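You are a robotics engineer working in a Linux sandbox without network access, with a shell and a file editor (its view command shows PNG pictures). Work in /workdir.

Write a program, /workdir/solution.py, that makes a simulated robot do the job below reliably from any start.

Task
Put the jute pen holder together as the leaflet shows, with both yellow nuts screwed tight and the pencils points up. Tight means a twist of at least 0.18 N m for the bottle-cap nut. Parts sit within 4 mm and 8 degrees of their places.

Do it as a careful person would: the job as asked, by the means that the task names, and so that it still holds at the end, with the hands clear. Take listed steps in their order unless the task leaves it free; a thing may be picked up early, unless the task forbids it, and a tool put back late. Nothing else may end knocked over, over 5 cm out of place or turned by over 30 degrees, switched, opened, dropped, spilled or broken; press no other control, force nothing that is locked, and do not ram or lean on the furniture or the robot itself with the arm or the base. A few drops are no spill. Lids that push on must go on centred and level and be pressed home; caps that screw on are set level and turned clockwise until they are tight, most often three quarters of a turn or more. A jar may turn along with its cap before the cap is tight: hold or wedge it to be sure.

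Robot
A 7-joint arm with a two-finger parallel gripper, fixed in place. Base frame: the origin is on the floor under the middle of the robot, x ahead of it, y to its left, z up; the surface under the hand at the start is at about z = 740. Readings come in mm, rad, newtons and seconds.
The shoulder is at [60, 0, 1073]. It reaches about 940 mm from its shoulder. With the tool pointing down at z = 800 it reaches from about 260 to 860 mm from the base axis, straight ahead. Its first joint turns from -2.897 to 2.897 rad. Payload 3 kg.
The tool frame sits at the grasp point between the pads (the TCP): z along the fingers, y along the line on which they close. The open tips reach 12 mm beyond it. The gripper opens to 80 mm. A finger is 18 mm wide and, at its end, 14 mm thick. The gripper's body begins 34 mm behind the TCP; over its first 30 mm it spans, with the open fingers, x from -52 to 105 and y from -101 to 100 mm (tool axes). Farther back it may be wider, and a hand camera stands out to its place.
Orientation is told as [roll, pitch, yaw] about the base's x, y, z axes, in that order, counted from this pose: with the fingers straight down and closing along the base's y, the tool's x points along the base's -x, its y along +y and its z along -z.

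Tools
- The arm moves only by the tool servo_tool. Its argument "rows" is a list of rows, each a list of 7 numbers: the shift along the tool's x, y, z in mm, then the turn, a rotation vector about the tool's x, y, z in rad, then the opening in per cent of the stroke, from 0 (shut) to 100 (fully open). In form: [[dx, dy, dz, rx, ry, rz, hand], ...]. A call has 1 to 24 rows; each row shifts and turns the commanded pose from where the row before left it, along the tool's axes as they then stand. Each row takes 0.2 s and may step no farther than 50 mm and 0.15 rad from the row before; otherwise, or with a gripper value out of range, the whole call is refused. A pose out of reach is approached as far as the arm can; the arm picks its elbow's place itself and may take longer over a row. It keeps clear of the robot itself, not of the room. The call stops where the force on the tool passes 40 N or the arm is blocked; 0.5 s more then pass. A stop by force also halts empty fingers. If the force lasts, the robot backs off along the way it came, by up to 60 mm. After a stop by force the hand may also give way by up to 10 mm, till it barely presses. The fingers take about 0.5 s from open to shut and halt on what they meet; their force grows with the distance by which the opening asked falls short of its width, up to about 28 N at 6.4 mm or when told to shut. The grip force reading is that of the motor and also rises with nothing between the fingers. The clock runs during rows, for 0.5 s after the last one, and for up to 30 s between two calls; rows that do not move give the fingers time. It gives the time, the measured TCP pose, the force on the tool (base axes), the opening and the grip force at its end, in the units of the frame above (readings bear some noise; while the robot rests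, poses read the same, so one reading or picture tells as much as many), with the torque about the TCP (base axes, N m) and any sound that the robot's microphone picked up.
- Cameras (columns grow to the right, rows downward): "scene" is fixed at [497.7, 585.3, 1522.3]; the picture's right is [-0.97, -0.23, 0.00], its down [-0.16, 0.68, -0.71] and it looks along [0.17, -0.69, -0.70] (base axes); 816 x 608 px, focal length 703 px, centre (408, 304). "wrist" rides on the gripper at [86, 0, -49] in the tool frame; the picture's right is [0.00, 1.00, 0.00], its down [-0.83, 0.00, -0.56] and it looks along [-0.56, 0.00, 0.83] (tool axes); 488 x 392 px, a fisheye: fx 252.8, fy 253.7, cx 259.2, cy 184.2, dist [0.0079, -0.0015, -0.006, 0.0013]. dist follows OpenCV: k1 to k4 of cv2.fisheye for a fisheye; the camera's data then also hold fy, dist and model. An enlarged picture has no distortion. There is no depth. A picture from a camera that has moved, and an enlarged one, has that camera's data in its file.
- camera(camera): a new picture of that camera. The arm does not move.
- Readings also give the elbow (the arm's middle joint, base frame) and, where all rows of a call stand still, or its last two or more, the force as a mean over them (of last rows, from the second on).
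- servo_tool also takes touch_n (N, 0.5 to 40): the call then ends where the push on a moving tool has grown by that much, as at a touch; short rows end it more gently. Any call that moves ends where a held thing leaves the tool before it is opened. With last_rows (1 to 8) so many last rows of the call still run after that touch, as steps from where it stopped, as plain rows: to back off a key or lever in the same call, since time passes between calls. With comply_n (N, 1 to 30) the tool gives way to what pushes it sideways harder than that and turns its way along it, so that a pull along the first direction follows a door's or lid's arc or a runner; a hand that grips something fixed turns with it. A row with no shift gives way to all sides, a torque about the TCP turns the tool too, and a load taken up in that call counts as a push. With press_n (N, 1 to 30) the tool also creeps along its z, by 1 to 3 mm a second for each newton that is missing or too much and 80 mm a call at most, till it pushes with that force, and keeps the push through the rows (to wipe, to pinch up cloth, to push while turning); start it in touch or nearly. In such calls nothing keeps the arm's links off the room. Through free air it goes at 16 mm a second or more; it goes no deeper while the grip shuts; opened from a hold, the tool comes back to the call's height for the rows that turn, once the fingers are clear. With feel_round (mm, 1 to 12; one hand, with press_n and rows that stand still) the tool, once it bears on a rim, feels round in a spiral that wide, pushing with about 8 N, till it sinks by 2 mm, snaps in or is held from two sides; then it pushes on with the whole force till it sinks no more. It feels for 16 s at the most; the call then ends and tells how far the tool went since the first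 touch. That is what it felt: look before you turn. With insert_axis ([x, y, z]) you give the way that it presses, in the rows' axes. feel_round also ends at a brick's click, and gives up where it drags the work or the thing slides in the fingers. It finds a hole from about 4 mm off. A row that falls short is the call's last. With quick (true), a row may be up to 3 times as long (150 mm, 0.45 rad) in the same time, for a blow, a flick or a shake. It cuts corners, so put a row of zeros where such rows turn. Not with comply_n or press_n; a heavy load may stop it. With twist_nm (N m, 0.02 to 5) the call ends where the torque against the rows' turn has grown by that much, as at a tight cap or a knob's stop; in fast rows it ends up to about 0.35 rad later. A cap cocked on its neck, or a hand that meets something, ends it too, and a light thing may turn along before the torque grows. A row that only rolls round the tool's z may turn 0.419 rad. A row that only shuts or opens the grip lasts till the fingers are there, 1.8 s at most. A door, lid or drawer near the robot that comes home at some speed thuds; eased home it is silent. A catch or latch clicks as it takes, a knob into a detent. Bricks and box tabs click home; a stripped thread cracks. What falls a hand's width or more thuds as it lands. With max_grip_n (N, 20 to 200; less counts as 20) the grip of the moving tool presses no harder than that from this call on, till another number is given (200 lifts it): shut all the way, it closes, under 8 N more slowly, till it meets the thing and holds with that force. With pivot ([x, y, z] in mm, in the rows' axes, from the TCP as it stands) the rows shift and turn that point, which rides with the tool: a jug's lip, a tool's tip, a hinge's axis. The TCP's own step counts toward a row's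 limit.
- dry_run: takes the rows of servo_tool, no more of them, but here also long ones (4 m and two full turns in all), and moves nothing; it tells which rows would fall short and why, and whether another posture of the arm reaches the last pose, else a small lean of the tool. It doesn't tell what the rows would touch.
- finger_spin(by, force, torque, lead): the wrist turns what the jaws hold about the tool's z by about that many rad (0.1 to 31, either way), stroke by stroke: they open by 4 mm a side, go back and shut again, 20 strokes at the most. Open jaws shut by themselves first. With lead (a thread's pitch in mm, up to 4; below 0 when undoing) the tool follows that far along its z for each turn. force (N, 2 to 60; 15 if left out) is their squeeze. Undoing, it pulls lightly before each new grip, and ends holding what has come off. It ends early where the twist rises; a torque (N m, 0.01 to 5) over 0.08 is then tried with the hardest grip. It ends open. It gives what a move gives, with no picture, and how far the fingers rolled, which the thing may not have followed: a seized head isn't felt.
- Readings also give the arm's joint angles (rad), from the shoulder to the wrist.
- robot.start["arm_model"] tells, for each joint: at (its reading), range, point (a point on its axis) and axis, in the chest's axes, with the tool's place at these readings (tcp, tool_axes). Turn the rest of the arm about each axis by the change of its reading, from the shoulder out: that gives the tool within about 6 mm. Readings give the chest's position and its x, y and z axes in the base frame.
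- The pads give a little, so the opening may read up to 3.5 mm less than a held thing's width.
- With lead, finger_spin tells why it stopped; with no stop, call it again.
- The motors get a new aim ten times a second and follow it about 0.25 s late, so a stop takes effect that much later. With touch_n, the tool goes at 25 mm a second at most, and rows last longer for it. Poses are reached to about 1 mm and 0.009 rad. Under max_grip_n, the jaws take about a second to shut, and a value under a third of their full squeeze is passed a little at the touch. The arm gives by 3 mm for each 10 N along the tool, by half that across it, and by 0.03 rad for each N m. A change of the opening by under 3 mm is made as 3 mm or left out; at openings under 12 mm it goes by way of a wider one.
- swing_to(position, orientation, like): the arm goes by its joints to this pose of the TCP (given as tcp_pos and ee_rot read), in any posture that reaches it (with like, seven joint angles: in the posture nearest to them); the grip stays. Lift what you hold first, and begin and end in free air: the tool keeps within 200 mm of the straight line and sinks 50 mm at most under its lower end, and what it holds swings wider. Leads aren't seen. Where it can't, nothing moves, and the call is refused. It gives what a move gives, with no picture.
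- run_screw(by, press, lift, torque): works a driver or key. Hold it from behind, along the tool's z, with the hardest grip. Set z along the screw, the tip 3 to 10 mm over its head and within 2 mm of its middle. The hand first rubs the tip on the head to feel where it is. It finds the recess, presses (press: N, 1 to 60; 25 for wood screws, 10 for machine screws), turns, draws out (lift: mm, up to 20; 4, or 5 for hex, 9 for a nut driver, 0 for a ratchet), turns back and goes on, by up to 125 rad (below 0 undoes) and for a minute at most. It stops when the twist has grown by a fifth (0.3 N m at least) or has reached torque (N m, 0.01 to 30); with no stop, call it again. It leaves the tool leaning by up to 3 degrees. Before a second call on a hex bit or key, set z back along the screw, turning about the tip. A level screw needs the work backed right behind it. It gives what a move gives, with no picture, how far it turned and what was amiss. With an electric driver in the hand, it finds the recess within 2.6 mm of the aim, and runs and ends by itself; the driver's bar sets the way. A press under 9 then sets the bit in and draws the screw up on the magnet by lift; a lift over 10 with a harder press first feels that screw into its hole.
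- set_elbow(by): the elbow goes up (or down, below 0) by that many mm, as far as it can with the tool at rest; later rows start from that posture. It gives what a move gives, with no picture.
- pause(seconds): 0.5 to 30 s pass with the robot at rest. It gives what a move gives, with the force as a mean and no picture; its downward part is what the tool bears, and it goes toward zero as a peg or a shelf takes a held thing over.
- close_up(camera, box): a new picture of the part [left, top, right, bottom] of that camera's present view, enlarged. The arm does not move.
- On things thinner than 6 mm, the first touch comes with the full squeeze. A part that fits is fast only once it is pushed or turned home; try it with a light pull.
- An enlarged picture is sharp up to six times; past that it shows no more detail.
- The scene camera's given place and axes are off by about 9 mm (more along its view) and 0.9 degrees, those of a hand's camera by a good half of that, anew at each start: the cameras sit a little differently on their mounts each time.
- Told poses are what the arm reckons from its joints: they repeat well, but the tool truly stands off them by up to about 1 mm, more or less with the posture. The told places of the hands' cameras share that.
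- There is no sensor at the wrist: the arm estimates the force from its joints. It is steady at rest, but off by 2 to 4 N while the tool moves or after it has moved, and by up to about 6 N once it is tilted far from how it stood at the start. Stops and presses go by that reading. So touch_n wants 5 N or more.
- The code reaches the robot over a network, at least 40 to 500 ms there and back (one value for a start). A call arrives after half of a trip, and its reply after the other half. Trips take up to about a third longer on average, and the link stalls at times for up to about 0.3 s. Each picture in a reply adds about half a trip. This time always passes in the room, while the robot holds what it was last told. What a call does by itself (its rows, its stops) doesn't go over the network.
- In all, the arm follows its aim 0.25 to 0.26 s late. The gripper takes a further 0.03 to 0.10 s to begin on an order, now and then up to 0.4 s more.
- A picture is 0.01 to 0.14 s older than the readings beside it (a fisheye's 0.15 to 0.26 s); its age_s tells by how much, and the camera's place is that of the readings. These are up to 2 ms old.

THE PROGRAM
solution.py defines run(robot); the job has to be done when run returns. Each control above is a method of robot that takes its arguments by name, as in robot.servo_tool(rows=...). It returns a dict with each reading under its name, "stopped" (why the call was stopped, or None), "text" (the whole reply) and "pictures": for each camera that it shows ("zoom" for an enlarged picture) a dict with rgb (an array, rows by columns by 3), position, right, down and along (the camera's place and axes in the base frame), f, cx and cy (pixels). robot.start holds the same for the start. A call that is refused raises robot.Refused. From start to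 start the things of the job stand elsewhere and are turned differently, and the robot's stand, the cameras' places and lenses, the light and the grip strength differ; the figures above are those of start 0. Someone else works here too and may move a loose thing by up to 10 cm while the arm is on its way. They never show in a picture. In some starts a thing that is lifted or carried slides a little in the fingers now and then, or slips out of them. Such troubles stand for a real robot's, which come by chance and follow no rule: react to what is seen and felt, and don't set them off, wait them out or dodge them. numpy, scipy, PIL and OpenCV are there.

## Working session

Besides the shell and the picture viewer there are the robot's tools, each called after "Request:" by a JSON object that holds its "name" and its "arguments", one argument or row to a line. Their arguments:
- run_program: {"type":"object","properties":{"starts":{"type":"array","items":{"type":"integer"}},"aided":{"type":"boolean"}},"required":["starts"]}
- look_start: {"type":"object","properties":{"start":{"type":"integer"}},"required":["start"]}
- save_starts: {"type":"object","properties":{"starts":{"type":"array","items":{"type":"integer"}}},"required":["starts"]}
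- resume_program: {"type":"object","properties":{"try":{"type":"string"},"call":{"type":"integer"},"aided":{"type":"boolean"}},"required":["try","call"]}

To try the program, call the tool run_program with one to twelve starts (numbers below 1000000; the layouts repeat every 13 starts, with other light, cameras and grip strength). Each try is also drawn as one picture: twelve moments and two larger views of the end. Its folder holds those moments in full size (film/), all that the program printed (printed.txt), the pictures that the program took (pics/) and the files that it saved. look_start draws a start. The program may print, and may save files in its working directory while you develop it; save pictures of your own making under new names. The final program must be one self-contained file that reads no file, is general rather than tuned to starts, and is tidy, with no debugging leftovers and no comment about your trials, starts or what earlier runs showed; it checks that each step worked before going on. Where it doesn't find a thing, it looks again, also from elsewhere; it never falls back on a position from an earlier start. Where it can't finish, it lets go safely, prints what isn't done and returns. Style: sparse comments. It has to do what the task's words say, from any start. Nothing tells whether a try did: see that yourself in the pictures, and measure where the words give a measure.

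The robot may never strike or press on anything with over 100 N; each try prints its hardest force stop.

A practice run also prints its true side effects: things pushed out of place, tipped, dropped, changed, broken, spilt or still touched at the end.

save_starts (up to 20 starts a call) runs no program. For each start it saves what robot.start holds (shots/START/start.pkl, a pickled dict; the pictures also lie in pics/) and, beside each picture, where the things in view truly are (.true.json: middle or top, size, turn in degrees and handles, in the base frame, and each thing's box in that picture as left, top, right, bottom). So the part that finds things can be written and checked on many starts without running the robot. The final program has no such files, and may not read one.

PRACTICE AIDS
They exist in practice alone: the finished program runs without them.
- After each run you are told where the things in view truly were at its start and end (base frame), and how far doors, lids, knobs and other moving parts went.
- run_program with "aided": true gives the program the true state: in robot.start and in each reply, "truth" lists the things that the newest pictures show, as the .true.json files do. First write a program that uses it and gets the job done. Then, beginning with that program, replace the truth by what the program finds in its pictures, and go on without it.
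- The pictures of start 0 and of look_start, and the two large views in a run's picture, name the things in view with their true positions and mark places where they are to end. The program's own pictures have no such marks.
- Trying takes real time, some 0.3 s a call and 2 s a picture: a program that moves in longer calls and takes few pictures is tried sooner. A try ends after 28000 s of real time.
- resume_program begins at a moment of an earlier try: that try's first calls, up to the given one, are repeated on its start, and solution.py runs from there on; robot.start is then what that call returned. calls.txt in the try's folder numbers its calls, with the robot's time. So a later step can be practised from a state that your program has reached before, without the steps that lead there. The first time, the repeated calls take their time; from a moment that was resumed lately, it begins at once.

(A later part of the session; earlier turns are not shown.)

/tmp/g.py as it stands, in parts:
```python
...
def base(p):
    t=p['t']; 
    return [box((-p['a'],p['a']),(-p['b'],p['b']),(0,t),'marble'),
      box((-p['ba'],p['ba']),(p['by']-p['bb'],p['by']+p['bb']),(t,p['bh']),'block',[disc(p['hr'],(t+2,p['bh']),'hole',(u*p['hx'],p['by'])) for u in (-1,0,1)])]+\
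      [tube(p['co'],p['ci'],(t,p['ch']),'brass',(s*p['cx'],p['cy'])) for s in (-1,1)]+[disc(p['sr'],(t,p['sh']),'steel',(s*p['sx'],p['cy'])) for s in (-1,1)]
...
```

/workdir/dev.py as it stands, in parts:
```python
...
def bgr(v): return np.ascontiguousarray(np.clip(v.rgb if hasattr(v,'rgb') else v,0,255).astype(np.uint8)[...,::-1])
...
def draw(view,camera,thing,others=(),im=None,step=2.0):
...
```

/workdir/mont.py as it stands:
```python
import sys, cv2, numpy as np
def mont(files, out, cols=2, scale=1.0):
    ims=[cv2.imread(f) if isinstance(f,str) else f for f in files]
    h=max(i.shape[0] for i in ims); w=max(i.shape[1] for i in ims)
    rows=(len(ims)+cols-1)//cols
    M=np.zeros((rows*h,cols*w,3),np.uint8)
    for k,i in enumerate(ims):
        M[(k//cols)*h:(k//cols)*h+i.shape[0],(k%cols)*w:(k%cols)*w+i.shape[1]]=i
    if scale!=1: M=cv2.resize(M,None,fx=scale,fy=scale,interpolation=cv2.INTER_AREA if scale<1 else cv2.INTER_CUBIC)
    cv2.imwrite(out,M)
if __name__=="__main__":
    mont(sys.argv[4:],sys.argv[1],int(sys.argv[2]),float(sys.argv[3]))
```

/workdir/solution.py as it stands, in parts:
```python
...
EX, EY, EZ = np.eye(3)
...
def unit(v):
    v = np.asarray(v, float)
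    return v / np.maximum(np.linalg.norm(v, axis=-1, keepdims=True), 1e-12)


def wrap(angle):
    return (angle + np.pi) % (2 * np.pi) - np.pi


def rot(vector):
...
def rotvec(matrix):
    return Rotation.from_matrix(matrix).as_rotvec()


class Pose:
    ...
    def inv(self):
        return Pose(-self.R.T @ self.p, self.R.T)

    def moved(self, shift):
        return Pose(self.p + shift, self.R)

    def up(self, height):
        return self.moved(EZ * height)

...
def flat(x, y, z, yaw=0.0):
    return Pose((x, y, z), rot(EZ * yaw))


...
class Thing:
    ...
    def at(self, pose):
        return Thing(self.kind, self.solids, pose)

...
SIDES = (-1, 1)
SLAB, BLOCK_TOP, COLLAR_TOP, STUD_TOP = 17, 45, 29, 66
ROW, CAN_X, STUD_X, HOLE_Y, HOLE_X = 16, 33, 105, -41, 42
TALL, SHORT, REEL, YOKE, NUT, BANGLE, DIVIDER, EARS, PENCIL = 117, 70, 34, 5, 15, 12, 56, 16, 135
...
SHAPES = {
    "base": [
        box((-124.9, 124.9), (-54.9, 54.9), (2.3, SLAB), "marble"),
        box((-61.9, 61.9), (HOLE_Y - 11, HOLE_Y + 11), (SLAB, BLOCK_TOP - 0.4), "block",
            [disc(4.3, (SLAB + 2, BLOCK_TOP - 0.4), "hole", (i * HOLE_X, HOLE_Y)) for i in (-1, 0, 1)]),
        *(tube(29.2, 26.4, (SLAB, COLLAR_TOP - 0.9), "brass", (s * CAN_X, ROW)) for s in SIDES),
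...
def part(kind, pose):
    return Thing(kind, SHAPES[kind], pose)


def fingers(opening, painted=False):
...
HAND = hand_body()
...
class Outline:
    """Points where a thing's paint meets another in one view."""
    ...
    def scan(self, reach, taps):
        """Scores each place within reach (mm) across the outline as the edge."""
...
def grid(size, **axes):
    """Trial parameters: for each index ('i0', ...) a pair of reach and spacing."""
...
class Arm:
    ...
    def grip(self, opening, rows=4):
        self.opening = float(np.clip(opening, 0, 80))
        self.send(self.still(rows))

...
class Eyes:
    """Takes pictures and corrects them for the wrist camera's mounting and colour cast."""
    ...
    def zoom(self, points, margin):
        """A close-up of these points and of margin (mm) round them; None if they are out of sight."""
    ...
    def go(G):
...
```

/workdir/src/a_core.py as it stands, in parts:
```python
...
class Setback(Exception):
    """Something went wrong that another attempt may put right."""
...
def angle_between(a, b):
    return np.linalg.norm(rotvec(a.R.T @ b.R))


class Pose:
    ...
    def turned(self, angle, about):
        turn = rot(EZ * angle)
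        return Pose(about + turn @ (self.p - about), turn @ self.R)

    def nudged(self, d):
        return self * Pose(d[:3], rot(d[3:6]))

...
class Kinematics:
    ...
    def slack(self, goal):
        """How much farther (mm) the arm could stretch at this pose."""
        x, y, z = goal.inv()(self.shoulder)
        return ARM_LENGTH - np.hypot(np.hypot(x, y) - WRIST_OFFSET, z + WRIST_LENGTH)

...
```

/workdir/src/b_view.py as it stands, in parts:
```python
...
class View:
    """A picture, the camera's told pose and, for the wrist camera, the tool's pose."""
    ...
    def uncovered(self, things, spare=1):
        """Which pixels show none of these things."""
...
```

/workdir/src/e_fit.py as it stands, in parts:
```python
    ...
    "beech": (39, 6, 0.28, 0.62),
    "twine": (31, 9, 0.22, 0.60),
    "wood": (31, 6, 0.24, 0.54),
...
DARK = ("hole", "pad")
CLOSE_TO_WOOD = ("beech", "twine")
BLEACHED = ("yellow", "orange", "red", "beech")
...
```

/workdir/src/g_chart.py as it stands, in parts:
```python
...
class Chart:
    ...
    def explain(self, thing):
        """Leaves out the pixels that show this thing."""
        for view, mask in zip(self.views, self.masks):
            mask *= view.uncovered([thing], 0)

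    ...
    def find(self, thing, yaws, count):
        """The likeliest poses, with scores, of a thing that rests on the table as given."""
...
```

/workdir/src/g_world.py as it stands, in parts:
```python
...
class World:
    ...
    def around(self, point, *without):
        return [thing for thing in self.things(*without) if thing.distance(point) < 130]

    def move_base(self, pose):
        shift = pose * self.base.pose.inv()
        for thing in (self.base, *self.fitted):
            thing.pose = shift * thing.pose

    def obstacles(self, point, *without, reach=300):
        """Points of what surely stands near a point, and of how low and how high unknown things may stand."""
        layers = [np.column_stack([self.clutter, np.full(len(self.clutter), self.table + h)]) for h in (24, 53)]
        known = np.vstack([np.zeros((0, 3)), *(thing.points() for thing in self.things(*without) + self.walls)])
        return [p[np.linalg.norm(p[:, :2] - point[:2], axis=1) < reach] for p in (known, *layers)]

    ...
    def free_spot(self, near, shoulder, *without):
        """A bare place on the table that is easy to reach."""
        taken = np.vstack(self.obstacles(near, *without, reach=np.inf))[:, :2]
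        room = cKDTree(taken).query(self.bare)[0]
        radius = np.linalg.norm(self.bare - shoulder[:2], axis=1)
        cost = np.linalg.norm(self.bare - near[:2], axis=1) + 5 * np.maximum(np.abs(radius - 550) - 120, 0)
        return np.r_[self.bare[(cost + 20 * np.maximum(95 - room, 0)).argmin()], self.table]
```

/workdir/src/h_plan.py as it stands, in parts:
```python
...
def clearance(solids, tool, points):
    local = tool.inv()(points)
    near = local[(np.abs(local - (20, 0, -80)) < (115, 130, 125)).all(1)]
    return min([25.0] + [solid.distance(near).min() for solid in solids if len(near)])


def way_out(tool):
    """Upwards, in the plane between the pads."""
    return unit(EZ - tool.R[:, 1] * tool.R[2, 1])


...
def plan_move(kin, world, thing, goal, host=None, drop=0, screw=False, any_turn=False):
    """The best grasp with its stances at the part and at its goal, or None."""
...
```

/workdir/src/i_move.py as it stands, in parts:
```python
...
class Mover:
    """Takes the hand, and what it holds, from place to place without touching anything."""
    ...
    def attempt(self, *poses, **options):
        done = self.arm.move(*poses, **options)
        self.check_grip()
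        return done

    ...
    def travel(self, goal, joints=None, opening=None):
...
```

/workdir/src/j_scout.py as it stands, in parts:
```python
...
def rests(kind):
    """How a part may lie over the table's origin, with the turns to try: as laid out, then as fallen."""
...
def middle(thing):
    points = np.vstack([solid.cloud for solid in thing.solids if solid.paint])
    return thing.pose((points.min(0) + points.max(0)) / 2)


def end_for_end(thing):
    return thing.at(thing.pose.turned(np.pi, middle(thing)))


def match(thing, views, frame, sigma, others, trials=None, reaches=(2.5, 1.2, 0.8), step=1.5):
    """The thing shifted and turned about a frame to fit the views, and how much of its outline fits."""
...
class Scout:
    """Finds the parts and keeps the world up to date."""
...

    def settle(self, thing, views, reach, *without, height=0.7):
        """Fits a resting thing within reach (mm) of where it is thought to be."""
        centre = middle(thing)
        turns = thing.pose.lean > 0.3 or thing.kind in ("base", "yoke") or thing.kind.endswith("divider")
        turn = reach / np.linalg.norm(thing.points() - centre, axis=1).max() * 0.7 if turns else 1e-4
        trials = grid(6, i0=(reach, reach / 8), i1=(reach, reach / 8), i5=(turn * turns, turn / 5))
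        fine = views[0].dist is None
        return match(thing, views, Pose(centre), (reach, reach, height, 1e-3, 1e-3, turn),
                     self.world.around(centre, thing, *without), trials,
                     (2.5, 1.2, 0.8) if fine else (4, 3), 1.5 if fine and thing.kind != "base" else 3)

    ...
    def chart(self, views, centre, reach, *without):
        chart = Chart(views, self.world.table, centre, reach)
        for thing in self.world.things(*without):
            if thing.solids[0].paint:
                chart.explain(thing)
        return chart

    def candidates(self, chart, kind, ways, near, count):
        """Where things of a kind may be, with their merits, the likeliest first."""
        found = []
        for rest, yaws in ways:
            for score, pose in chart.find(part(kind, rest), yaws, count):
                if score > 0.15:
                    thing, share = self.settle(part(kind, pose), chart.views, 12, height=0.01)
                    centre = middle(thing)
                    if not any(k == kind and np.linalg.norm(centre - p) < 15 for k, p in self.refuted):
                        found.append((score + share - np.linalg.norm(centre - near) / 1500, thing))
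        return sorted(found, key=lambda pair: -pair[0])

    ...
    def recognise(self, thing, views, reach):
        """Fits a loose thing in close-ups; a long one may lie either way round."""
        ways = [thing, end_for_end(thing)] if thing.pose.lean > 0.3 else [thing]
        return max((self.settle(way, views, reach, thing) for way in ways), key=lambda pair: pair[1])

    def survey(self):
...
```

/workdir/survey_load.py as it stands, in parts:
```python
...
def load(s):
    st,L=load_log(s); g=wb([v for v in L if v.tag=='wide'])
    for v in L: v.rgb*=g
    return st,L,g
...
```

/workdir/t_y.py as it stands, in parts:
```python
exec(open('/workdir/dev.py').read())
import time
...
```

```bash
cd /workdir; cat > src/k_job.py <<'E'


# ---------------------------------------------------------------- the leaflet's steps

class Step:
    """A part, its seat on the base, and the heights at which it must pass something on its way down."""

    def __init__(self, kind, seat, gates, play=1.3, host=None, drop=0):
        self.kind, self.seat, self.gates = kind, seat, gates
        self.play, self.host, self.drop = play, host, drop


def leaflet():
    tall, short = SLAB + TALL, SLAB + SHORT
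    yoke, cross = SLAB + REEL, short + EARS - DIVIDER
    cans = {"tall can": (-CAN_X, tall), "short can": (CAN_X, short)}
    steps = [Step(kind, flat(cans[kind][0], ROW, SLAB), [(COLLAR_TOP, "base")]) for kind in ("short can", "tall can")]
    steps += [Step("reel", flat(s * STUD_X, ROW, SLAB), [(STUD_TOP, "base")], 0.9) for s in SIDES]
    steps += [Step("yoke", flat(0, ROW, yoke), [(tall, "tall can"), (short, "short can"), (STUD_TOP, "base")], 1.0)]
    steps += [Step("nut", flat(s * STUD_X, ROW, yoke + YOKE), [(STUD_TOP, "base")], 1.0) for s in SIDES[::-1]]
    for paint, host, layer in (("red", "tall can", 0), ("green", "short can", 0),
                               ("green", "tall can", 1), ("red", "short can", 1)):
        (u, top), height = cans[host], yoke + YOKE + layer * BANGLE
        steps.append(Step(paint + " bangle", flat(u, ROW, height), [(top, host)], 1.3, host, top - height - 14))
    steps.append(Step("orange divider", flat(CAN_X, ROW, cross), [(short, "short can")], 1.3, "short can", 10))
    steps.append(Step("blue divider", flat(CAN_X, ROW, cross, np.pi / 2),
                      [(cross + DIVIDER, "orange divider"), (cross + DIVIDER / 2, "orange divider")],
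                      0.6, "short can", 10))
    return steps + [Step(paint + " pencil", flat(i * HOLE_X, HOLE_Y, SLAB + 2), [(BLOCK_TOP, "base")], 0.8)
                    for i, paint in ((-1, "red"), (0, "yellow"), (1, "blue"))]


# sideways tries at a gate, in units of the play: towards the camera and across
NUDGES = ((0, 0), (0, 0), (1, 0), (-1, 0), (0, 1), (0, -1), (2, 0), (-2, 0))


class Job:
    def __init__(self, robot):
        self.arm = Arm(robot)
        self.eyes = Eyes(self.arm)
        self.world = World(740.0)
        self.mover = Mover(self.arm, self.eyes, self.world)
        self.scout = Scout(self.arm, self.eyes, self.mover, self.world)
        self.left = leaflet()

    def fitted(self, kind):
        return next((thing for thing in (self.world.base, *self.world.fitted) if thing.kind == kind), None)

    def plan(self, thing, step, any_turn=False):
        return plan_move(self.arm.kin, self.world, thing, self.world.base.pose * step.seat,
                         self.fitted(step.host), step.drop, step.kind == "nut" and bool(step.gates), any_turn)

    def stopover(self, thing):
        """Where a part can be left to get a better grip on it."""
        if thing.kind.endswith("divider"):
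            top = SLAB + TALL
            return Step(thing.kind, flat(-CAN_X, ROW, top + EARS - DIVIDER), [(top, "tall can")], 1.3, "tall can", 10)
        spot = self.world.free_spot(thing.pose.p, self.arm.kin.shoulder, thing)
        return Step(thing.kind, Pose(self.world.base.pose.inv()(spot)), [])

    def choose(self, step):
        """The part to take, the plan, and the step: the leaflet's, or a stopover if the part lies awkwardly."""
        things = [thing for thing in self.world.loose if thing.kind == step.kind]
        if not things:
            raise Setback(f"the {step.kind} is not to be seen")
        for thing in sorted(things, key=lambda t: np.linalg.norm(t.pose.p - self.arm.kin.shoulder)):
            plan = self.plan(thing, step)
            if plan and (plan.pick.cost + plan.grasp.cost < 11 or step.kind == "yoke" or step.kind.endswith("pencil")):
                return thing, plan, step
        stopover = self.stopover(thing)
        plan = self.plan(thing, stopover, True)
        if not plan:
            raise Setback(f"the {step.kind} cannot be gripped where it is")
        return thing, plan, stopover

    # ------------------------------------------------------------ taking

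    def approach(self, thing, stance):
        """Hovers over a part and looks at it. Gives the pose to grip it in, or None if it has shifted."""
        tips = stance.pose([(x, y * stance.opening / 2, 12) for x in (-9, 9) for y in SIDES])[:, 2].min()
        rise = way_out(stance.pose) * (thing.points()[:, 2].max() + 32 - tips)
        self.mover.travel(stance.pose.moved(rise), stance.joints, stance.opening)
        before = thing.pose
        seen, share = self.scout.recognise(thing, [self.eyes.zoom(thing.points()[::20], 22)], 10)
        if share < 0.35:
            self.scout.search(thing)
            return None
        thing.pose = seen.pose
        pose = thing.pose * before.inv() * stance.pose
        if np.linalg.norm(pose.p - stance.pose.p) > 4 or angle_between(pose, stance.pose) > 0.06:
            return None
        return pose

    def sideways(self, thing, tool):
        """The shift that brings a gripped part out from under whatever overhangs it."""
        own = thing.points()
        hard = self.world.obstacles(thing.pose.p, thing)[0]
        top = own[:, 2].max()
        above, beside = cKDTree(hard[hard[:, 2] > top + 1, :2]), hard[hard[:, 2] < top + 2]
        if top > self.world.table + 16 or above.query(own[:, :2])[0].min() > 3:
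            return np.zeros(3)
        ways = [rot(EZ * angle) @ EX for angle in ROUND]
        for distance in range(3, 100, 3):
            ways = [way for way in ways if thing.distance(beside - way * distance).min() > 1.5
                    and clearance(HAND + fingers(self.arm.width), tool.moved(way * distance), hard) > 1.5]
            for way in ways:
                if above.query((own + way * distance)[:, :2])[0].min() > 5:
                    return way * distance
        return np.zeros(3)

    def take(self, thing, plan, pose):
        arm, mover, out = self.arm, self.mover, way_out(pose)
        hover = (arm.pose.p - pose.p) @ out
        mover.go(pose.moved(out * (hover - 18)), step=9, rest=1)
        if not mover.attempt(pose, step=4, touch_n=8) and np.linalg.norm(arm.pose.p - pose.p) > 3:
            mover.go(pose.moved(out * hover), step=10)
            raise Setback(f"the hand met something at the {thing.kind}")
        off = pose.inv()(arm.pose.p) * (1, 0, 1)
        arm.grip(0, 2)
        if not -4.5 < arm.width - plan.grasp.width < 4 or arm.width < 1:
            arm.grip(plan.pick.opening, 2)
            mover.go(pose.moved(out * hover), step=10)
            raise Setback(f"the grip missed the {thing.kind}")
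        shift = self.sideways(thing, pose)
        self.world.loose.remove(thing)
        mover.held, mover.held_width = thing.at(Pose(-off) * plan.grasp.pose.inv()), arm.width
        if shift.any():
            pose = pose.moved(shift + EZ)
            mover.go(arm.pose.up(1), pose, step=5)
        mover.go(pose.moved(out * 20), step=7, rest=0)
        mover.go(pose.moved(out * hover), step=15, rest=0)

    # ------------------------------------------------------------ fitting

    def in_hand(self):
        return self.mover.held.at(self.arm.pose * self.mover.held.pose)

    def look_in_hand(self, view, others, loose=False):
        """Measures how the part sits between the fingers."""
        held = self.mover.held
        thing = held.at(view.tool * held.pose)
        sigma = (6, 1, 6, 0.1, 0.2, 0.1) if loose else (2, 0.4, 2, 0.015, 0.05, 0.015)
        trials = grid(6, i0=(9, 1), i2=(9, 1), i4=(0.18, 0.02))
        seen, share = match(thing, [view], view.tool * Pose(EZ * PAD), sigma, others, trials, step=1.0)
        if share > 0.3:
            held.pose = view.tool.inv() * seen.pose
        return share

    def sight(self, step, gate, whole=False):
        """Looks at the part and at what it has to pass; gives the latter's offset from its place."""
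        world, (height, name) = self.world, gate
        mate, held = self.fitted(name), self.in_hand()
        focus = world.base.pose((*step.seat.p[:2], height))
        points = held.points()
        points = points[points[:, 2] < self.arm.pose.p[2] + 12][::20]
        view = self.eyes.zoom(np.vstack([points, world.base.points()[::200] if whole else focus]), 10 if whole else 22)
        if self.look_in_hand(view, world.around(focus)) < 0.3:
            raise Setback(f"the {held.kind} does not sit in the hand as it should")
        others = [self.in_hand(), *world.around(focus, mate)]
        if whole:
            seen, share = self.scout.settle(world.base, [view], 8, extra=others[:1])
            if share < 0.3:
                self.scout.find_base()
                raise Setback("the base was not where it had been")
            world.move_base(flat(*seen.pose.p[:2], world.table, seen.pose.yaw))
            return np.zeros(3)
        turn = 0.03 if name.endswith("divider") else 0.002
        seen, share = match(mate, [view], Pose(focus), (3, 3, 0.7, turn / 2, turn / 2, turn), others,
                            grid(6, i0=(4, 0.5), i1=(4, 0.5)), (1.5, 1.0, 0.8), 1.0)
        return (seen.pose * mate.pose.inv())(focus) - focus if share > 0.25 else np.zeros(3)

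    def tool_at(self, step, stance, height, offset=(0, 0, 0)):
        """The tool's pose that holds the part over its seat with its foot at that height above the table."""
        seat = (self.world.base.pose * step.seat).up(height - step.seat.p[2]).moved(offset)
        return seat * Pose(R=rot(EZ * stance.spin)) * self.mover.held.pose.inv()

    def foot(self):
        return self.in_hand().pose.p[2] - self.world.table

    def pass_gate(self, step, stance, gate, depth):
        """Brings the part through a gate; gives the offset at which it went."""
        mover, height = self.mover, gate[0]
        toward = unit((self.arm.pose(EYE) - self.in_hand().pose.p) * (1, 1, 0))
        for along, across in NUDGES:
            offset = self.sight(step, gate) + step.play * (along * toward + across * np.cross(EZ, toward))
            for gap in (6, 3):
                if self.foot() > height + gap + 1 or gap == 3:
                    mover.go(self.tool_at(step, stance, height + gap, offset), step=6)
            before = mover.held.pose
            if mover.attempt(self.tool_at(step, stance, depth, offset), step=1.5, rest=1, touch_n=6):
                self.sight(step, gate)
                if self.foot() < height - 3.5 and angle_between(before, mover.held.pose) < 0.035:
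                    return offset
            mover.go(self.arm.pose.up(max(2, height + 9 - self.foot())), step=5)
        raise Setback(f"the {step.kind} does not pass the {gate[1]}")

    def lower(self, step, stance):
        """Brings the part from above into its seat, or as near to it as the hand can follow."""
        mover, offset, end = self.mover, np.zeros(3), step.seat.p[2] + stance.lift
        for gate in step.gates:
            if self.foot() > gate[0] + 20:
                mover.go(self.tool_at(step, stance, gate[0] + (17 if gate is step.gates[0] else 8), offset), step=6)
            if step.kind == "nut":
                return self.screw(step, stance)
            offset = self.pass_gate(step, stance, gate, max(gate[0] - 7, end + 1.5))
        if self.foot() > end + 9:
            mover.attempt(self.tool_at(step, stance, end + 4, offset), step=4, rest=0, touch_n=8)
        mover.attempt(self.tool_at(step, stance, end - (stance.lift == 0), offset), step=1.5, rest=1, touch_n=6)
        if self.foot() > end + 3.5:
            raise Setback(f"the {step.kind} sticks on its way down")

    def let_go(self, opening):
        arm, mover = self.arm, self.mover
        thing, mover.held = self.in_hand(), None
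        arm.grip(max(opening, 13), 2)
        out = way_out(arm.pose)
        clear = max(thing.points()[:, 2].max() + 35 - arm.pose.p[2], 45)
        start = arm.pose
        mover.go(start.moved(out * 20), step=7, rest=0)
        mover.go(start.moved(out * clear), step=15)
        return thing

    def seated(self, thing):
        """Looks whether a part is in its seat."""
        centre = middle(thing)
        view = self.eyes.zoom(thing.points()[::20], 15)
        seen, share = match(thing, [view], Pose(centre), (1.2, 1.2, 6, 0.04, 0.04, 0.04),
                            self.world.around(centre, thing), grid(6, i0=(2, 1), i1=(2, 1), i2=(8, 0.7)), step=1.0)
        return share > 0.3 and np.linalg.norm(middle(seen) - centre) < 4 and angle_between(seen.pose, thing.pose) < 0.12

    def place(self, step, plan):
        mover, stance = self.mover, plan.put
        entry = step.gates[0][0] if step.gates else step.seat.p[2]
        mover.travel(self.tool_at(step, stance, entry + 42), stance.joints)
        if step.gates:
            self.sight(step, step.gates[0], whole=True)
        else:
            self.look_in_hand(self.eyes.zoom(self.in_hand().points()[::20], 15), [], True)
        self.lower(step, stance)
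        self.let_go(stance.opening)
        return part(step.kind, self.world.base.pose * step.seat * Pose(R=rot(EZ * stance.spin)))

    def screw(self, step, stance):
        raise SystemExit

    def do(self, step):
        """One attempt at a step; tells whether it is done."""
        thing, plan, leg = self.choose(step)
        pose = self.approach(thing, plan.pick)
        if pose is None:
            return False
        self.take(thing, plan, pose)
        thing = self.place(leg, plan)
        if leg is not step:
            self.world.loose.append(thing)
            return False
        self.world.fitted.append(thing)
        self.seated(thing)
        return True

    def assemble(self):
        if not self.world.base:
            self.scout.survey()
        while self.left:
            for _ in range(6):
                if self.do(self.left[0]):
                    self.left.pop(0)
                    break
            else:
                raise Setback("too many attempts")


def run(robot):
    Job(robot).assemble()
E
python - <<'E'
def sub(p,a,b):
    s=open(p).read(); assert a in s,(p,a); open(p,'w').write(s.replace(a,b))
sub('/workdir/src/j_scout.py','reach, *without, height=0.7):','reach, *without, height=0.7, extra=()):')
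sub('/workdir/src/j_scout.py','self.world.around(centre, thing, *without), trials,','[*self.world.around(centre, thing, *without), *extra], trials,')
E
cat > src/z_dev.py <<'E'


# ================================================================ DEV HOOKS
import pickle as _pk, base64 as _b64, traceback as _tb, time as _time, zlib as _zl, os as _os
np.set_printoptions(precision=2, suppress=True, linewidth=200)
_LOG = []; _S = dict(calls=0, clock=0.0, job=None, n=0)
def _log(*a):
    _LOG.append(f"[{_S['calls']:4d} {_S['clock']:6.1f}] " + " ".join(str(x) for x in a))
    with open("log.txt", "a") as f: f.write(_LOG[-1] + "\n")
class _Robot:
    def __init__(s, r): s._r = r; s.start = r.start; s.Refused = r.Refused
    def __getattr__(s, name):
        if name.startswith("__"): raise AttributeError(name)
        def call(**k):
            _S["calls"] += 1
            try: rep = getattr(s._r, name)(**k)
            except s._r.Refused as e:
                _log("REFUSED", name, str(e)[:200]); raise
            _S["clock"] = rep.get("clock", _S["clock"]); _S["last"] = rep
            if rep.get("stopped"): _log("  stopped:", rep["stopped"][:110], "F", rep.get("force"), "T", rep.get("torque"))
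            for line in rep.get("text", "").split("\n"):
                if "sound" in line.lower() or "heard" in line.lower(): _log("  SOUND", line[:150])
            return rep
        return call
def _draw(view, thing, others, tag):
    im = np.ascontiguousarray(np.clip(view.rgb, 0, 255).astype(np.uint8)[..., ::-1]) if not hasattr(view, "_im") else view._im
    o = Outline(view, view.camera, thing, [view.hand, *others], 1.5)
    if len(o.uv):
        o.scan(1.0, 14); o.match(np.zeros(len(o.uv)), 0.4)
        for uv, w, of, s in zip(o.uv, o.weight, o.offset, o.scale):
            ok = w > 0.12 and abs(of / s) < np.hypot(.4, .8 / s)
            cv2.circle(im, (int(round(uv[0] * 16)), int(round(uv[1] * 16))), 18, (255, 80, 0) if ok else (255, 0, 255), -1, cv2.LINE_AA, 4)
    view._im = im; view._k = getattr(view, "_k", 0) + 1
    cv2.putText(im, tag, (4, 14 * view._k), 0, .45, (0, 0, 0), 3); cv2.putText(im, tag, (4, 14 * view._k), 0, .45, (255, 255, 255), 1)
    cv2.imwrite(f"f{view._call:04d}.jpg", im)
_match = match
def match(thing, views, frame, sigma, others, *a, **k):
    t = _time.process_time(); seen, share = _match(thing, views, frame, sigma, others, *a, **k)
    if len(views) == 1:
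        d = frame.inv() * seen.pose * thing.pose.inv() * frame
        _log(f"    fit {thing.kind:14s} sh {share:.2f} d", d.p, "deg", np.degrees(rotvec(d.R)).round(1), f"{_time.process_time() - t:.1f}s")
        _draw(views[0], seen, others, f"{views[0]._call} {thing.kind} {share:.2f}")
        _FITS.append((views[0]._call, thing.kind, (thing.pose.p, thing.pose.R), (frame.p, frame.R), sigma, [(o.kind, o.pose.p, o.pose.R) for o in others], a, k))
    return seen, share
_FITS = []; _VIEWS = {}
_wrist = Eyes.wrist
def _w(self, picture):
    v = _wrist(self, picture); v._call = _S["calls"]
    _VIEWS[v._call] = dict(jpg=cv2.imencode(".png", np.asarray(picture["rgb"])[..., :3])[1].tobytes(), pic={k: x for k, x in picture.items() if k != "rgb"}, tool=(v.tool.p, v.tool.R), width=v.width, corr=self.correction.copy(), gains=self.gains.copy())
    return v
Eyes.wrist = _w
def _hook(cls, name, after=None, before=None):
    f = getattr(cls, name)
    def g(self, *a, **k):
        if before: before(self, *a, **k)
        r = f(self, *a, **k)
        if after: after(self, r, *a, **k)
        return r
    setattr(cls, name, g)
def _hd(job, p): return round(np.degrees(wrap(np.arctan2(-p.R[0, 1], p.R[1, 1]) - job.world.base.pose.yaw)))
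def _save(job, tag):
    rob = job.arm.robot; rd = job.arm.reading
    job.arm.robot = job.eyes.robot = None; job.arm.reading = {k: v for k, v in rd.items() if k not in ("pictures", "truth")}
    st = dict(arm={k: v for k, v in job.arm.__dict__.items()}, eyes={k: v for k, v in job.eyes.__dict__.items() if k not in ("arm", "lens")},
              world=job.world.__dict__, held=(job.mover.held, job.mover.held_width), scout={k: v for k, v in job.scout.__dict__.items() if k not in ("arm", "eyes", "mover", "world")}, left=len(job.left),
              lens={k: v for k, v in job.eyes.lens.__dict__.items() if k != "rgb"})
    _pk.dump(_plain(st), open(f"state{_S['calls']:04d}.pkl", "wb"))
    job.arm.robot = job.eyes.robot = rob; job.arm.reading = rd
    _log("STATE", tag)
def _plain(o):
    if isinstance(o, Thing): return ("@T", o.kind, _plain(o.pose), None if o.kind in SHAPES else _plain(o.solids))
    if isinstance(o, (Pose, Solid, Kinematics)): return ("@O", type(o).__name__, _plain({k: v for k, v in o.__dict__.items() if k != "cloud"}))
    if isinstance(o, dict): return {k: _plain(v) for k, v in o.items()}
    if isinstance(o, (list, tuple)): return type(o)(_plain(v) for v in o)
    return o
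def _rich(o):
    if isinstance(o, tuple) and o and isinstance(o[0], str) and o[0] == "@T": return Thing(o[1], SHAPES[o[1]] if o[3] is None else _rich(o[3]), _rich(o[2]))
    if isinstance(o, tuple) and o and isinstance(o[0], str) and o[0] == "@O":
        x = object.__new__(globals()[o[1]]); x.__dict__.update(_rich(o[2])); return x
    if isinstance(o, dict): return {k: _rich(v) for k, v in o.items()}
    if isinstance(o, (list, tuple)): return type(o)(_rich(v) for v in o)
    return o
def _restore(robot, blob):
    st = _rich(_pk.loads(blob)); job = object.__new__(Job)
    job.arm = object.__new__(Arm); job.arm.__dict__.update(st["arm"]); job.arm.robot = robot
    job.eyes = object.__new__(Eyes); job.eyes.__dict__.update(st["eyes"]); job.eyes.robot = robot; job.eyes.arm = job.arm
    job.eyes.lens = object.__new__(View); job.eyes.lens.__dict__.update(st["lens"]); job.eyes.lens.rgb = np.zeros((392, 488, 3))
    job.world = World(740); job.world.__dict__.update(st["world"])
    job.mover = Mover(job.arm, job.eyes, job.world); job.mover.held, job.mover.held_width = st["held"]
    job.scout = Scout(job.arm, job.eyes, job.mover, job.world); job.scout.__dict__.update(st["scout"])
    job.left = leaflet()[16 - st["left"]:]
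    return job
def _stock(self, r, *a, **k):
    F = self.frame.inv()
    _log("stock table", round(self.world.table, 2), "clutter", len(self.world.clutter), "wall", self.world.walls[0].solids[0].pose.p[0], "corr", self.eyes.correction * [1, 1, 1, 1e3, 1e3, 1e3])
    _log("   ", "; ".join(f"{t.kind} {middle(t)[:2].round(1)}" for t in [self.world.base] + self.world.loose))
_hook(Scout, "take_stock", _stock)
_hook(Job, "do", before=lambda self, step: (_log("=== STEP", step.kind, step.seat.p), _save(self, step.kind)))
def _chosen(self, r, step):
    th, p, leg = r
    _log(f"  plan{' STOPOVER' if leg is not step else ''} c{p.cost:.1f} w{p.grasp.width} at", p.grasp.pose((0, 0, 3)).round(), f"tilt {np.degrees(np.arcsin(-p.grasp.pose.R[2, 0])):.0f} pick hd {_hd(self, p.pick.pose)} roll {np.degrees(p.pick.pose.R[2, 1]):.0f} op {p.pick.opening} rm {p.pick.room:.1f} slack {self.arm.kin.slack(p.pick.pose):.0f} | put hd {_hd(self, p.put.pose)} rm {p.put.room:.1f} lift {p.put.lift} stroke {np.degrees(p.put.stroke):.0f}")
_hook(Job, "choose", _chosen)
_hook(Job, "take", lambda self, r, *a: _log("  taken width", self.arm.width))
_hook(Job, "sight", lambda self, r, step, gate, **k: _log(f"  sight {gate} foot {self.foot():.1f} offset", r))
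_hook(Job, "pass_gate", lambda self, r, *a: _log(f"  passed foot {self.foot():.1f}"))
_hook(Job, "lower", lambda self, r, *a: _log(f"  lowered foot {self.foot():.1f}", "F", self.arm.reading["force"]))
_hook(Job, "seated", lambda self, r, *a: _log("  seated", r))
_hook(Job, "screw", before=lambda self, *a: _save(self, "screw"))
def _moved(self, r, *poses, **k):
    e = self.pose.p - poses[-1].p
    if k.get("step", 40) <= 6 or np.linalg.norm(e) > 1.5: _log("      move", "ok" if r else "STOP", "err", e, "mrad", (rotvec(self.pose.R @ poses[-1].R.T) * 1e3).round(), "F", self.reading["force"], "touch" if "touch_n" in k else "")
_hook(Arm, "move", _moved)
_si = Setback.__init__
def _sb(self, *a): _si(self, *a); _log("!!! SETBACK", *a)
Setback.__init__ = _sb
_RESUME = None
def _experiment(job): job.assemble()
def run(robot):
    robot = _Robot(robot)
    try:
        if _RESUME:
            _S["calls"] = _RESUME[0]; job = _restore(robot, _zl.decompress(_b64.b64decode(_RESUME[1])))
        else: job = Job(robot)
        _experiment(job)
    except BaseException:
        _log(_tb.format_exc()[-1200:]); print(_tb.format_exc()[-400:])
    _pk.dump((_VIEWS, _FITS), open("fits.pkl", "wb"))
    print("calls", _S["calls"], "clock", _S["clock"], "left", len(job.left), "setbacks", [l.split("SETBACK")[1] for l in _LOG if "SETBACK" in l])
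E
cat > build.sh <<'E'
#!/bin/bash
# build.sh [state.pkl|-] [experiment.py]
cd /workdir; cat src/[a-x]_*.py src/z_dev.py > solution.py
if [ -n "$1" ] && [ "$1" != "-" ]; then python - "$1" >> solution.py <<'P'
import sys,base64,zlib,re
print('_RESUME=(%d,%r)'%(int(re.findall(r'state(\d+)',sys.argv[1])[0]),base64.b64encode(zlib.compress(open(sys.argv[1],'rb').read())).decode()))
P
fi
[ -n "$2" ] && cat "$2" >> solution.py
python -c "import ast;ast.parse(open('/workdir/solution.py').read())" && echo built
E
chmod +x build.sh; ./build.sh; python -m pyflakes solution.py 2>&1 | head
```

```text
built
python3.13: No module named pyflakes
```

Request:
{"name": "run_program", "arguments": {
  "starts": [1]
}}

```text
start 1: the program ran to its end; ended at 106 s after 70 calls; force stops 0; side effects: none; picture: runs/009_start1/film.png
truly, at the start (base frame, mm): marble pen holder base middle [281.0, -543.0, 773.0], turned 176.0 degrees; tall twine-wound can middle [551.0, -402.0, 798.0], turned 43.0 degrees; short twine-wound can middle [478.0, -555.0, 775.0], turned -91.0 degrees; white cotton reel middle [353.0, -367.0, 757.0], turned 56.0 degrees; white cotton reel middle [553.0, -591.0, 757.0], turned 168.0 degrees; plywood yoke middle [278.0, -686.0, 758.0], turned 178.0 degrees; red bangle middle [113.0, -444.0, 746.0], turned -2.0 degrees; green bangle middle [68.0, -548.0, 746.0], turned 11.0 degrees; green bangle middle [-15.0, -701.0, 746.0], turned -96.0 degrees; red bangle middle [129.0, -315.0, 746.0], turned 60.0 degrees; orange divider middle [485.0, -658.0, 772.0], turned 178.0 degrees; blue divider middle [483.0, -702.0, 772.0], turned 178.0 degrees; red colouring pencil middle [60.0, -653.0, 758.0], turned 88.0 degrees; yellow colouring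 pencil middle [59.0, -688.0, 758.0], turned -92.0 degrees; blue colouring pencil middle [62.0, -616.0, 758.0], turned -92.0 degrees; bottle-cap nut middle [264.0, -408.0, 747.0], turned 65.0 degrees
truly, at the end (base frame, mm): marble pen holder base middle [281.0, -543.0, 773.0], turned 176.0 degrees; tall twine-wound can middle [551.0, -402.0, 798.0], turned 43.0 degrees; short twine-wound can middle [478.0, -556.0, 775.0], turned -89.0 degrees; white cotton reel middle [353.0, -367.0, 757.0], turned 56.0 degrees; white cotton reel middle [553.0, -591.0, 757.0], turned 168.0 degrees; plywood yoke middle [278.0, -686.0, 758.0], turned 178.0 degrees; red bangle middle [113.0, -444.0, 746.0], turned -2.0 degrees; green bangle middle [68.0, -548.0, 746.0], turned 11.0 degrees; green bangle middle [-15.0, -701.0, 746.0], turned -96.0 degrees; red bangle middle [129.0, -315.0, 746.0], turned 60.0 degrees; orange divider middle [485.0, -658.0, 772.0], turned 178.0 degrees; blue divider middle [483.0, -702.0, 772.0], turned 178.0 degrees; red colouring pencil middle [60.0, -653.0, 758.0], turned 88.0 degrees; yellow colouring pencil middle [59.0, -688.0, 758.0], turned -92.0 degrees; blue colouring pencil middle [62.0, -616.0, 758.0], turned -92.0 degrees; bottle-cap nut middle [264.0, -408.0, 747.0], turned 65.0 degrees
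 ~~~~~~~^^^^^^^^^^^^^^
  File "solution.py", line 1754, in g
    r = f(self, *a, **k)
  File "solution.py", line 1676, in do
    self.take(thing, plan, pose)
    ~~~~~~~~~^^^^^^^^^^^^^^^^^^^
  File "solution.py", line 1754, in g
    r = f(self, *a, **k)
  File "solution.py", line 1547, in take
    raise Setback(f"the grip missed the {thing.kind}")
<run_path>.Setback: the grip missed the short can

calls 70 clock 106.2 left 16 setbacks [' the grip missed the short can']
```

```bash
cd /workdir; ls runs/009_start1 | head -30 | tr '\n' ' '; cut -c1-420 runs/009_start1/log.txt | head -50; tail -8 runs/009_start1/calls.txt
```

```text
calls.txt f0057.jpg f0061.jpg f0065.jpg film film.png fits.pkl log.txt pics printed.txt solution.py state0061.pkl [  28   27.4] stock table 740.0 clutter 2347 wall -401.0 corr [-7.88 -1.08  4.47  0.71  2.01  0.79]
[  28   27.4]     base [ 284.  -546.8]; yoke [ 281.7 -690.7]; tall can [ 552.5 -402.8]; short can [ 481.2 -557.1]
[  53   63.4] stock table 740.64 clutter 1628 wall -397.0 corr [-7.59  0.01  3.78 11.54 -1.74 -0.37]
[  53   63.4]     base [ 281.  -543.7]; yoke [ 279.1 -688.4]; tall can [ 551.1 -401. ]; short can [ 478.6 -554.8]; orange divider [ 486.5 -659.2]; blue divider [ 482.6 -700.3]; red pencil [  76.5 -655.2]; yellow pencil [  74.4 -690.8]; blue pencil [  64. -617.]; red bangle [ 113.6 -445.8]; red bangle [ 114.1 -445.9]; green bangle [  67.5 -548.8]; green bangle [  68.5 -550.6]; nut [ 359.4 -420.9]; nut [ 263.6 -408. ];
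[  57   87.6]     fit red pencil     sh 0.92 d [-1.45  0.95 -0.3 ] deg [-0.  -0.   0.3] 0.1s
[  57   87.6]     fit red pencil     sh 0.74 d [-1.99  1.06 -0.12] deg [0.  0.  0.3] 0.1s
[  57   87.6]     fit yellow pencil  sh 0.77 d [-0.69  2.38  0.03] deg [0.  0.  0.2] 0.1s
[  57   87.6]     fit yellow pencil  sh 0.64 d [-1.22  2.33 -0.04] deg [-0.  -0.   0.2] 0.1s
[  57   87.6]     fit blue pencil    sh 0.95 d [ 0.34  0.91 -0.3 ] deg [0.  0.  0.1] 0.1s
[  57   87.6]     fit blue pencil    sh 0.78 d [ 0.83  0.98 -0.01] deg [0.  0.  0.1] 0.1s
[  61   92.2]     fit orange divider sh 0.71 d [-1.8   0.85 -0.46] deg [-0.  0.  1.] 0.1s
[  61   92.2]     fit blue divider   sh 0.90 d [ 0.47 -2.53 -0.79] deg [-0.   0.   1.9] 0.1s
[  61   92.2] === STEP short can [33. 16. 17.]
[  61   92.2] STATE short can
[  61   92.2]   plan c0.0 w50 at [ 0.  0. 53.] tilt -0 pick hd 133 roll 0 op 64 rm 25.0 slack 108 | put hd 110 rm 24.1 lift 0 stroke 0
[  65   96.7]     fit short can      sh 0.66 d [-0.31 -0.07 -0.35] deg [-0. -0. -0.] 0.1s
[  67  101.2]       move ok err [-0.14 -0.16 -0.89] mrad [-4. -1. -3.] F [0.4, 0.2, -1.3] touch
[  70  106.2] !!! SETBACK the grip missed the short can
[  70  106.2] Traceback (most recent call last):
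  File "solution.py", line 1822, in run
    _experiment(job)
    ~~~~~~~~~~~^^^^^
  File "solution.py", line 1815, in _experiment
    def _experiment(job): job.assemble()
                          ~~~~~~~~~~~~^^
  File "solution.py", line 1690, in assemble
    if self.do(self.left[0]):
       ~~~~~~~^^^^^^^^^^^^^^
  File "solution.py", line 1754, in g
    r = f(self, *a, **k)
  File "solution.py", line 1676, in do
    self.take(thing, plan, pose)
    ~~~~~~~~~^^^^^^^^^^^^^^^^^^^
  File "solution.py", line 1754, in g
    r = f(self, *a, **k)
  File "solution.py", line 1547, in take
    raise Setback(f"the grip missed the {thing.kind}")
<run_path>.Setback: the grip missed the short can

63 95.3 s servo_tool
64 96.7 s servo_tool
65 96.8 s close_up
66 98.2 s servo_tool
67 101.2 s servo_tool
68 102.9 s servo_tool
69 104.0 s servo_tool
70 106.2 s servo_tool
```

```bash
cd /workdir; cat > ims.py <<'E'
import sys,glob,cv2
sys.path.insert(0,'/workdir')
from mont import mont
d=glob.glob('/workdir/runs/'+sys.argv[1]+'*')[-1]; n=int(sys.argv[2]); k=float(sys.argv[3])
fs=[]
for a in sys.argv[4:]:
    if '-' in a:
        lo,hi=map(int,a.split('-')); fs+=[f for f in sorted(glob.glob(d+'/f[0-9]*.jpg')) if lo<=int(f[-8:-4])<=hi]
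    elif a[0]=='p': fs+=glob.glob(d+f'/pics/{int(a[1:]):03d}_*.png')
    else: fs.append(d+f'/f{int(a):04d}.jpg')
mont([cv2.resize(cv2.imread(f),(488,488)) for f in fs],'/workdir/v/a.png',n,k)
E
python ims.py 009 3 1 57 61 65; ls runs/009_start1/film
```

```text
00_0s.png
01_5s.png
02_17s.png
03_23s.png
04_37s.png
05_43s.png
06_54s.png
07_61s.png
08_86s.png
09_91s.png
10_103s.png
11_106s.png
```

View /workdir/v/a.png

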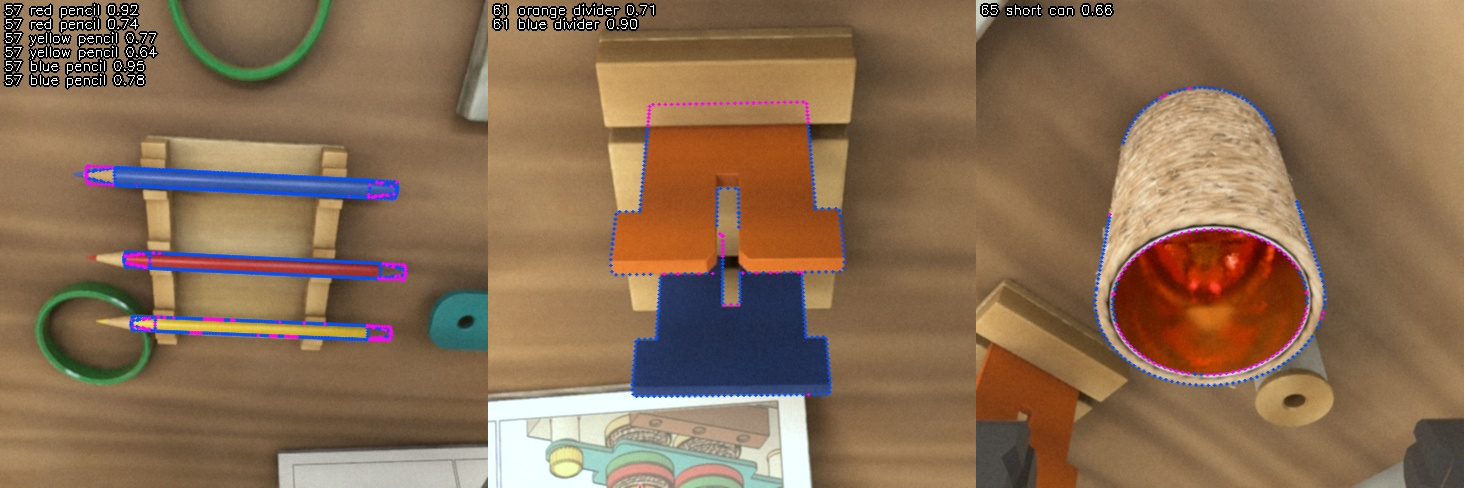

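```bash
cd /workdir; cat > replay.py <<'E'
exec(open('/workdir/dev.py').read())
import time,re
_z=open('/workdir/src/z_dev.py').read()
exec(_z[_z.index('def _rich'):_z.index('def _stock')]); import pickle as _pk
def rundir(tag): return sorted(glob.glob('/workdir/runs/'+tag+'*'))[-1]
def load_run(tag):
    V,F=pickle.load(open(rundir(tag)+'/fits.pkl','rb')); return V,F
def view_of(d,corr=None,gains=None):
    pic=dict(d['pic']); pic['rgb']=cv2.imdecode(np.frombuffer(d['jpg'],np.uint8),1)
    v=View(pic); v.rgb*=d['gains'] if gains is None else gains; v.tool=Pose(*d['tool']); v.width=d['width']; v.hand=Thing('hand',HAND+fingers(v.width),v.tool)
    v.camera=v.told.nudged(d['corr'] if corr is None else corr)
    if v.dist is not None: v.clear=v.uncovered([v.hand])
    return v
def job_of(tag,call=None):
    fs=sorted(glob.glob(rundir(tag)+'/state*.pkl'))
    f=fs[0] if call is None else [f for f in fs if int(f[-8:-4])<=call][-1]
    return _restore(None,open(f,'rb').read())
def wides(tag):
    V,F=load_run(tag); job=job_of(tag)
    return job,[view_of(V[k],job.eyes.correction,job.eyes.gains) for k in sorted(V) if 0<k<40 and V[k]['pic'].get('model')=='fisheye']
E
cat > t1.py <<'E'
exec(open('/workdir/replay.py').read())
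job,W=wides('009'); mont([bgr(v) for v in W],'v/a.png',3,1)
sc=job.scout; w=job.world; w.loose=[t for t in w.loose if 'bangle' not in t.kind]
ch=sc.chart(W,sc.frame((0,-120,0)),560)
for kind in ('red bangle','green bangle'):
  for i in range(2):
    print(kind,[(round(s,2),p.p[:2].round()) for s,p in ch.find(part(kind,Pose()),[0],3)])
    c=sc.candidates(ch,kind,rests(kind),sc.frame.p,3); print('  ',[(round(s,2),t.pose.p[:2].round()) for s,t in c])
    ch.explain(c[0][1]); w.loose.append(c[0][1])
E
python t1.py
```

```text
red bangle [(np.float64(0.75), array([ 128., -316.])), (np.float64(0.74), array([ 113., -446.])), (np.float64(0.13), array([-227., -853.]))]
   [(np.float64(1.07), array([ 114., -446.])), (np.float64(1.03), array([ 129., -316.]))]
red bangle [(np.float64(0.75), array([ 128., -316.])), (np.float64(0.65), array([ 113., -446.])), (np.float64(0.13), array([-227., -853.]))]
   [(np.float64(1.03), array([ 129., -316.])), (np.float64(1.02), array([ 112., -445.]))]
green bangle [(np.float64(0.74), array([  68., -548.])), (np.float64(0.69), array([ -14., -701.])), (np.float64(0.18), array([-277., -623.]))]
   [(np.float64(1.05), array([  68., -549.])), (np.float64(0.94), array([ -15., -702.])), (np.float64(-0.08), array([-288., -628.]))]
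green bangle [(np.float64(0.71), array([  68., -551.])), (np.float64(0.69), array([ -14., -701.])), (np.float64(0.18), array([-277., -623.]))]
   [(np.float64(1.04), array([  69., -550.])), (np.float64(0.94), array([ -15., -702.])), (np.float64(-0.08), array([-288., -628.]))]
```

View /workdir/v/a.png

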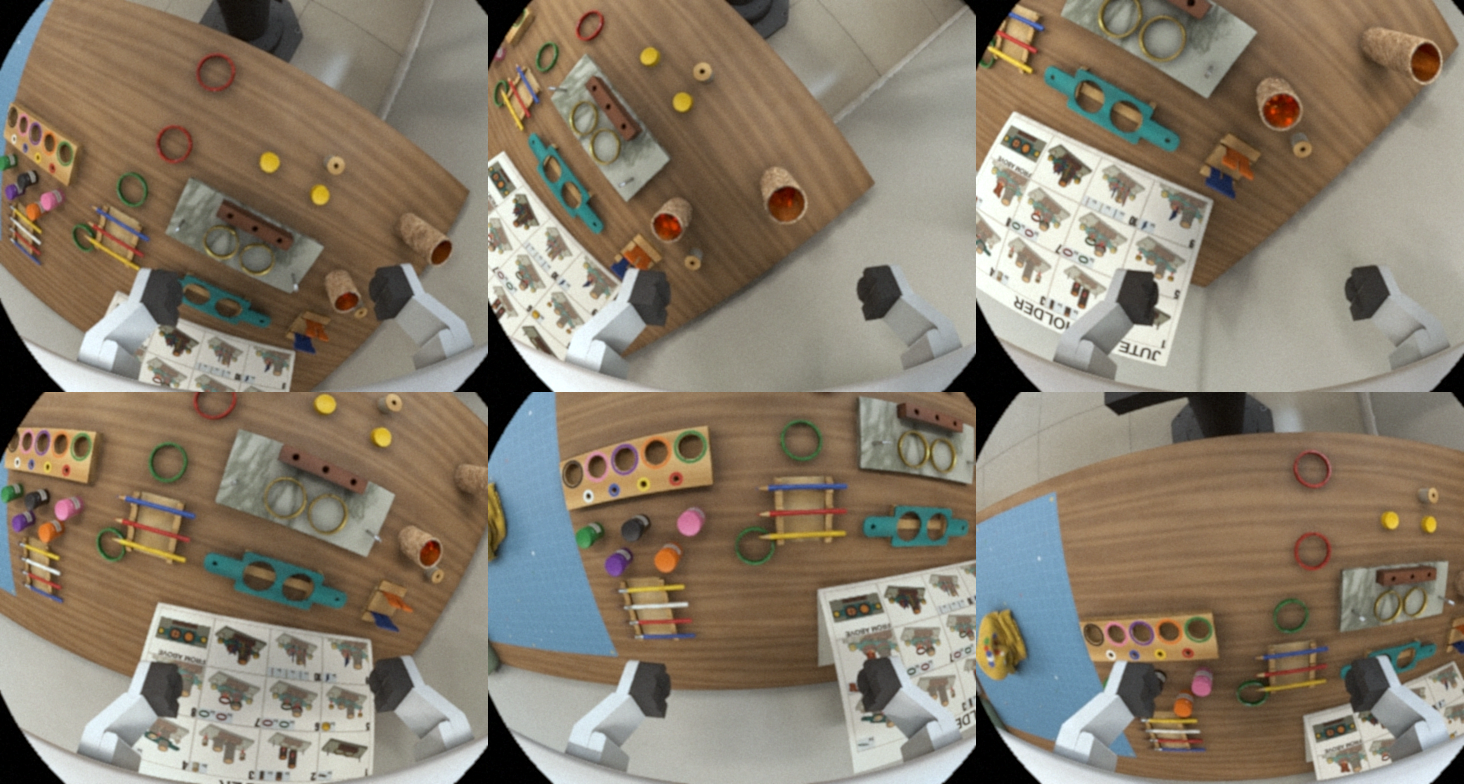

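```bash
cd /workdir; cat > sub.py <<'E'
def sub(p,a,b,n=1):
    p='/workdir/src/'+p; s=open(p).read(); assert s.count(a)>=1,(p,a); assert n!=1 or s.count(a)==1,('many',p,a); open(p,'w').write(s.replace(a,b))
E
python - <<'E'
from sub import sub
sub('j_scout.py','''        found = []
        for rest, yaws in ways:''','''        found = []
        spent = [p for k, p in self.refuted if k == kind] + [middle(t) for t in self.world.loose if t.kind == kind]
        for rest, yaws in ways:''')
sub('j_scout.py','''not any(k == kind and np.linalg.norm(centre - p) < 15 for k, p in self.refuted)''','''all(np.linalg.norm(centre - p) > 20 for p in spent)''')
sub('j_scout.py','''def end_for_end(thing):
    return thing.at(thing.pose.turned(np.pi, middle(thing)))


''','')
sub('j_scout.py','''        ways = [thing, end_for_end(thing)] if thing.pose.lean > 0.3 else [thing]
        return max((self.settle(way, views, reach, thing) for way in ways), key=lambda pair: pair[1])''',
'''        poses = [thing.pose]
        if thing.pose.lean > 0.3:
            poses = [thing.pose.turned(turn, middle(thing)).moved(thing.pose.R[:, 2] * shift)
                     for turn in TWOFOLD for shift in (0, -14, 14)]
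        return max((self.settle(thing.at(pose), views, reach, thing) for pose in poses), key=lambda pair: pair[1])''')
sub('e_fit.py','''    "twine": (31''','''    "cedar": (35, 12, 0.15, 0.58),
    "twine": (31''')
sub('e_fit.py','CLOSE_TO_WOOD = ("beech", "twine")','CLOSE_TO_WOOD = ("beech", "cedar", "twine")')
sub('z_dev.py','_hook(Arm, "move", _moved)','_hook(Arm, "move", _moved)\n_hook(Arm, "grip", lambda self, r, *a: _log("      grip", a, "->", self.width, self.reading["grasp_force"], "F", self.reading["force"]))')
E
cat > t1.py <<'E'
exec(open('/workdir/replay.py').read())
V,F=load_run('009'); job=job_of('009'); v=view_of(V[57]); im=bgr(v)
for t in job.world.loose:
    if 'pencil' in t.kind:
        print([round(job.scout.settle(t.at(t.pose.turned(turn, middle(t)).moved(t.pose.R[:, 2] * shift)),[v],12,t)[1],2) for turn in TWOFOLD for shift in (0,-14,14)])
        s,sh=job.scout.recognise(t,[v],12); print(t.kind,middle(s),sh); draw(v,v.camera,s,im=im)
cv2.imwrite('v/a.png',im)
E
python t1.py; ./build.sh
```

```text
[0.92, 0.91, 0.77, 0.95, 0.96, 0.6]
red pencil [  62.944 -653.83   758.176] 0.9569377990430622
[0.76, 0.65, 0.69, 0.82, 0.81, 0.5]
yellow pencil [  61.76  -688.024  758.577] 0.8186274509803921
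[0.94, 0.87, 0.94, 0.91, 0.91, 0.64]
blue pencil [  64.332 -616.164  758.144] 0.937799043062201
built
```

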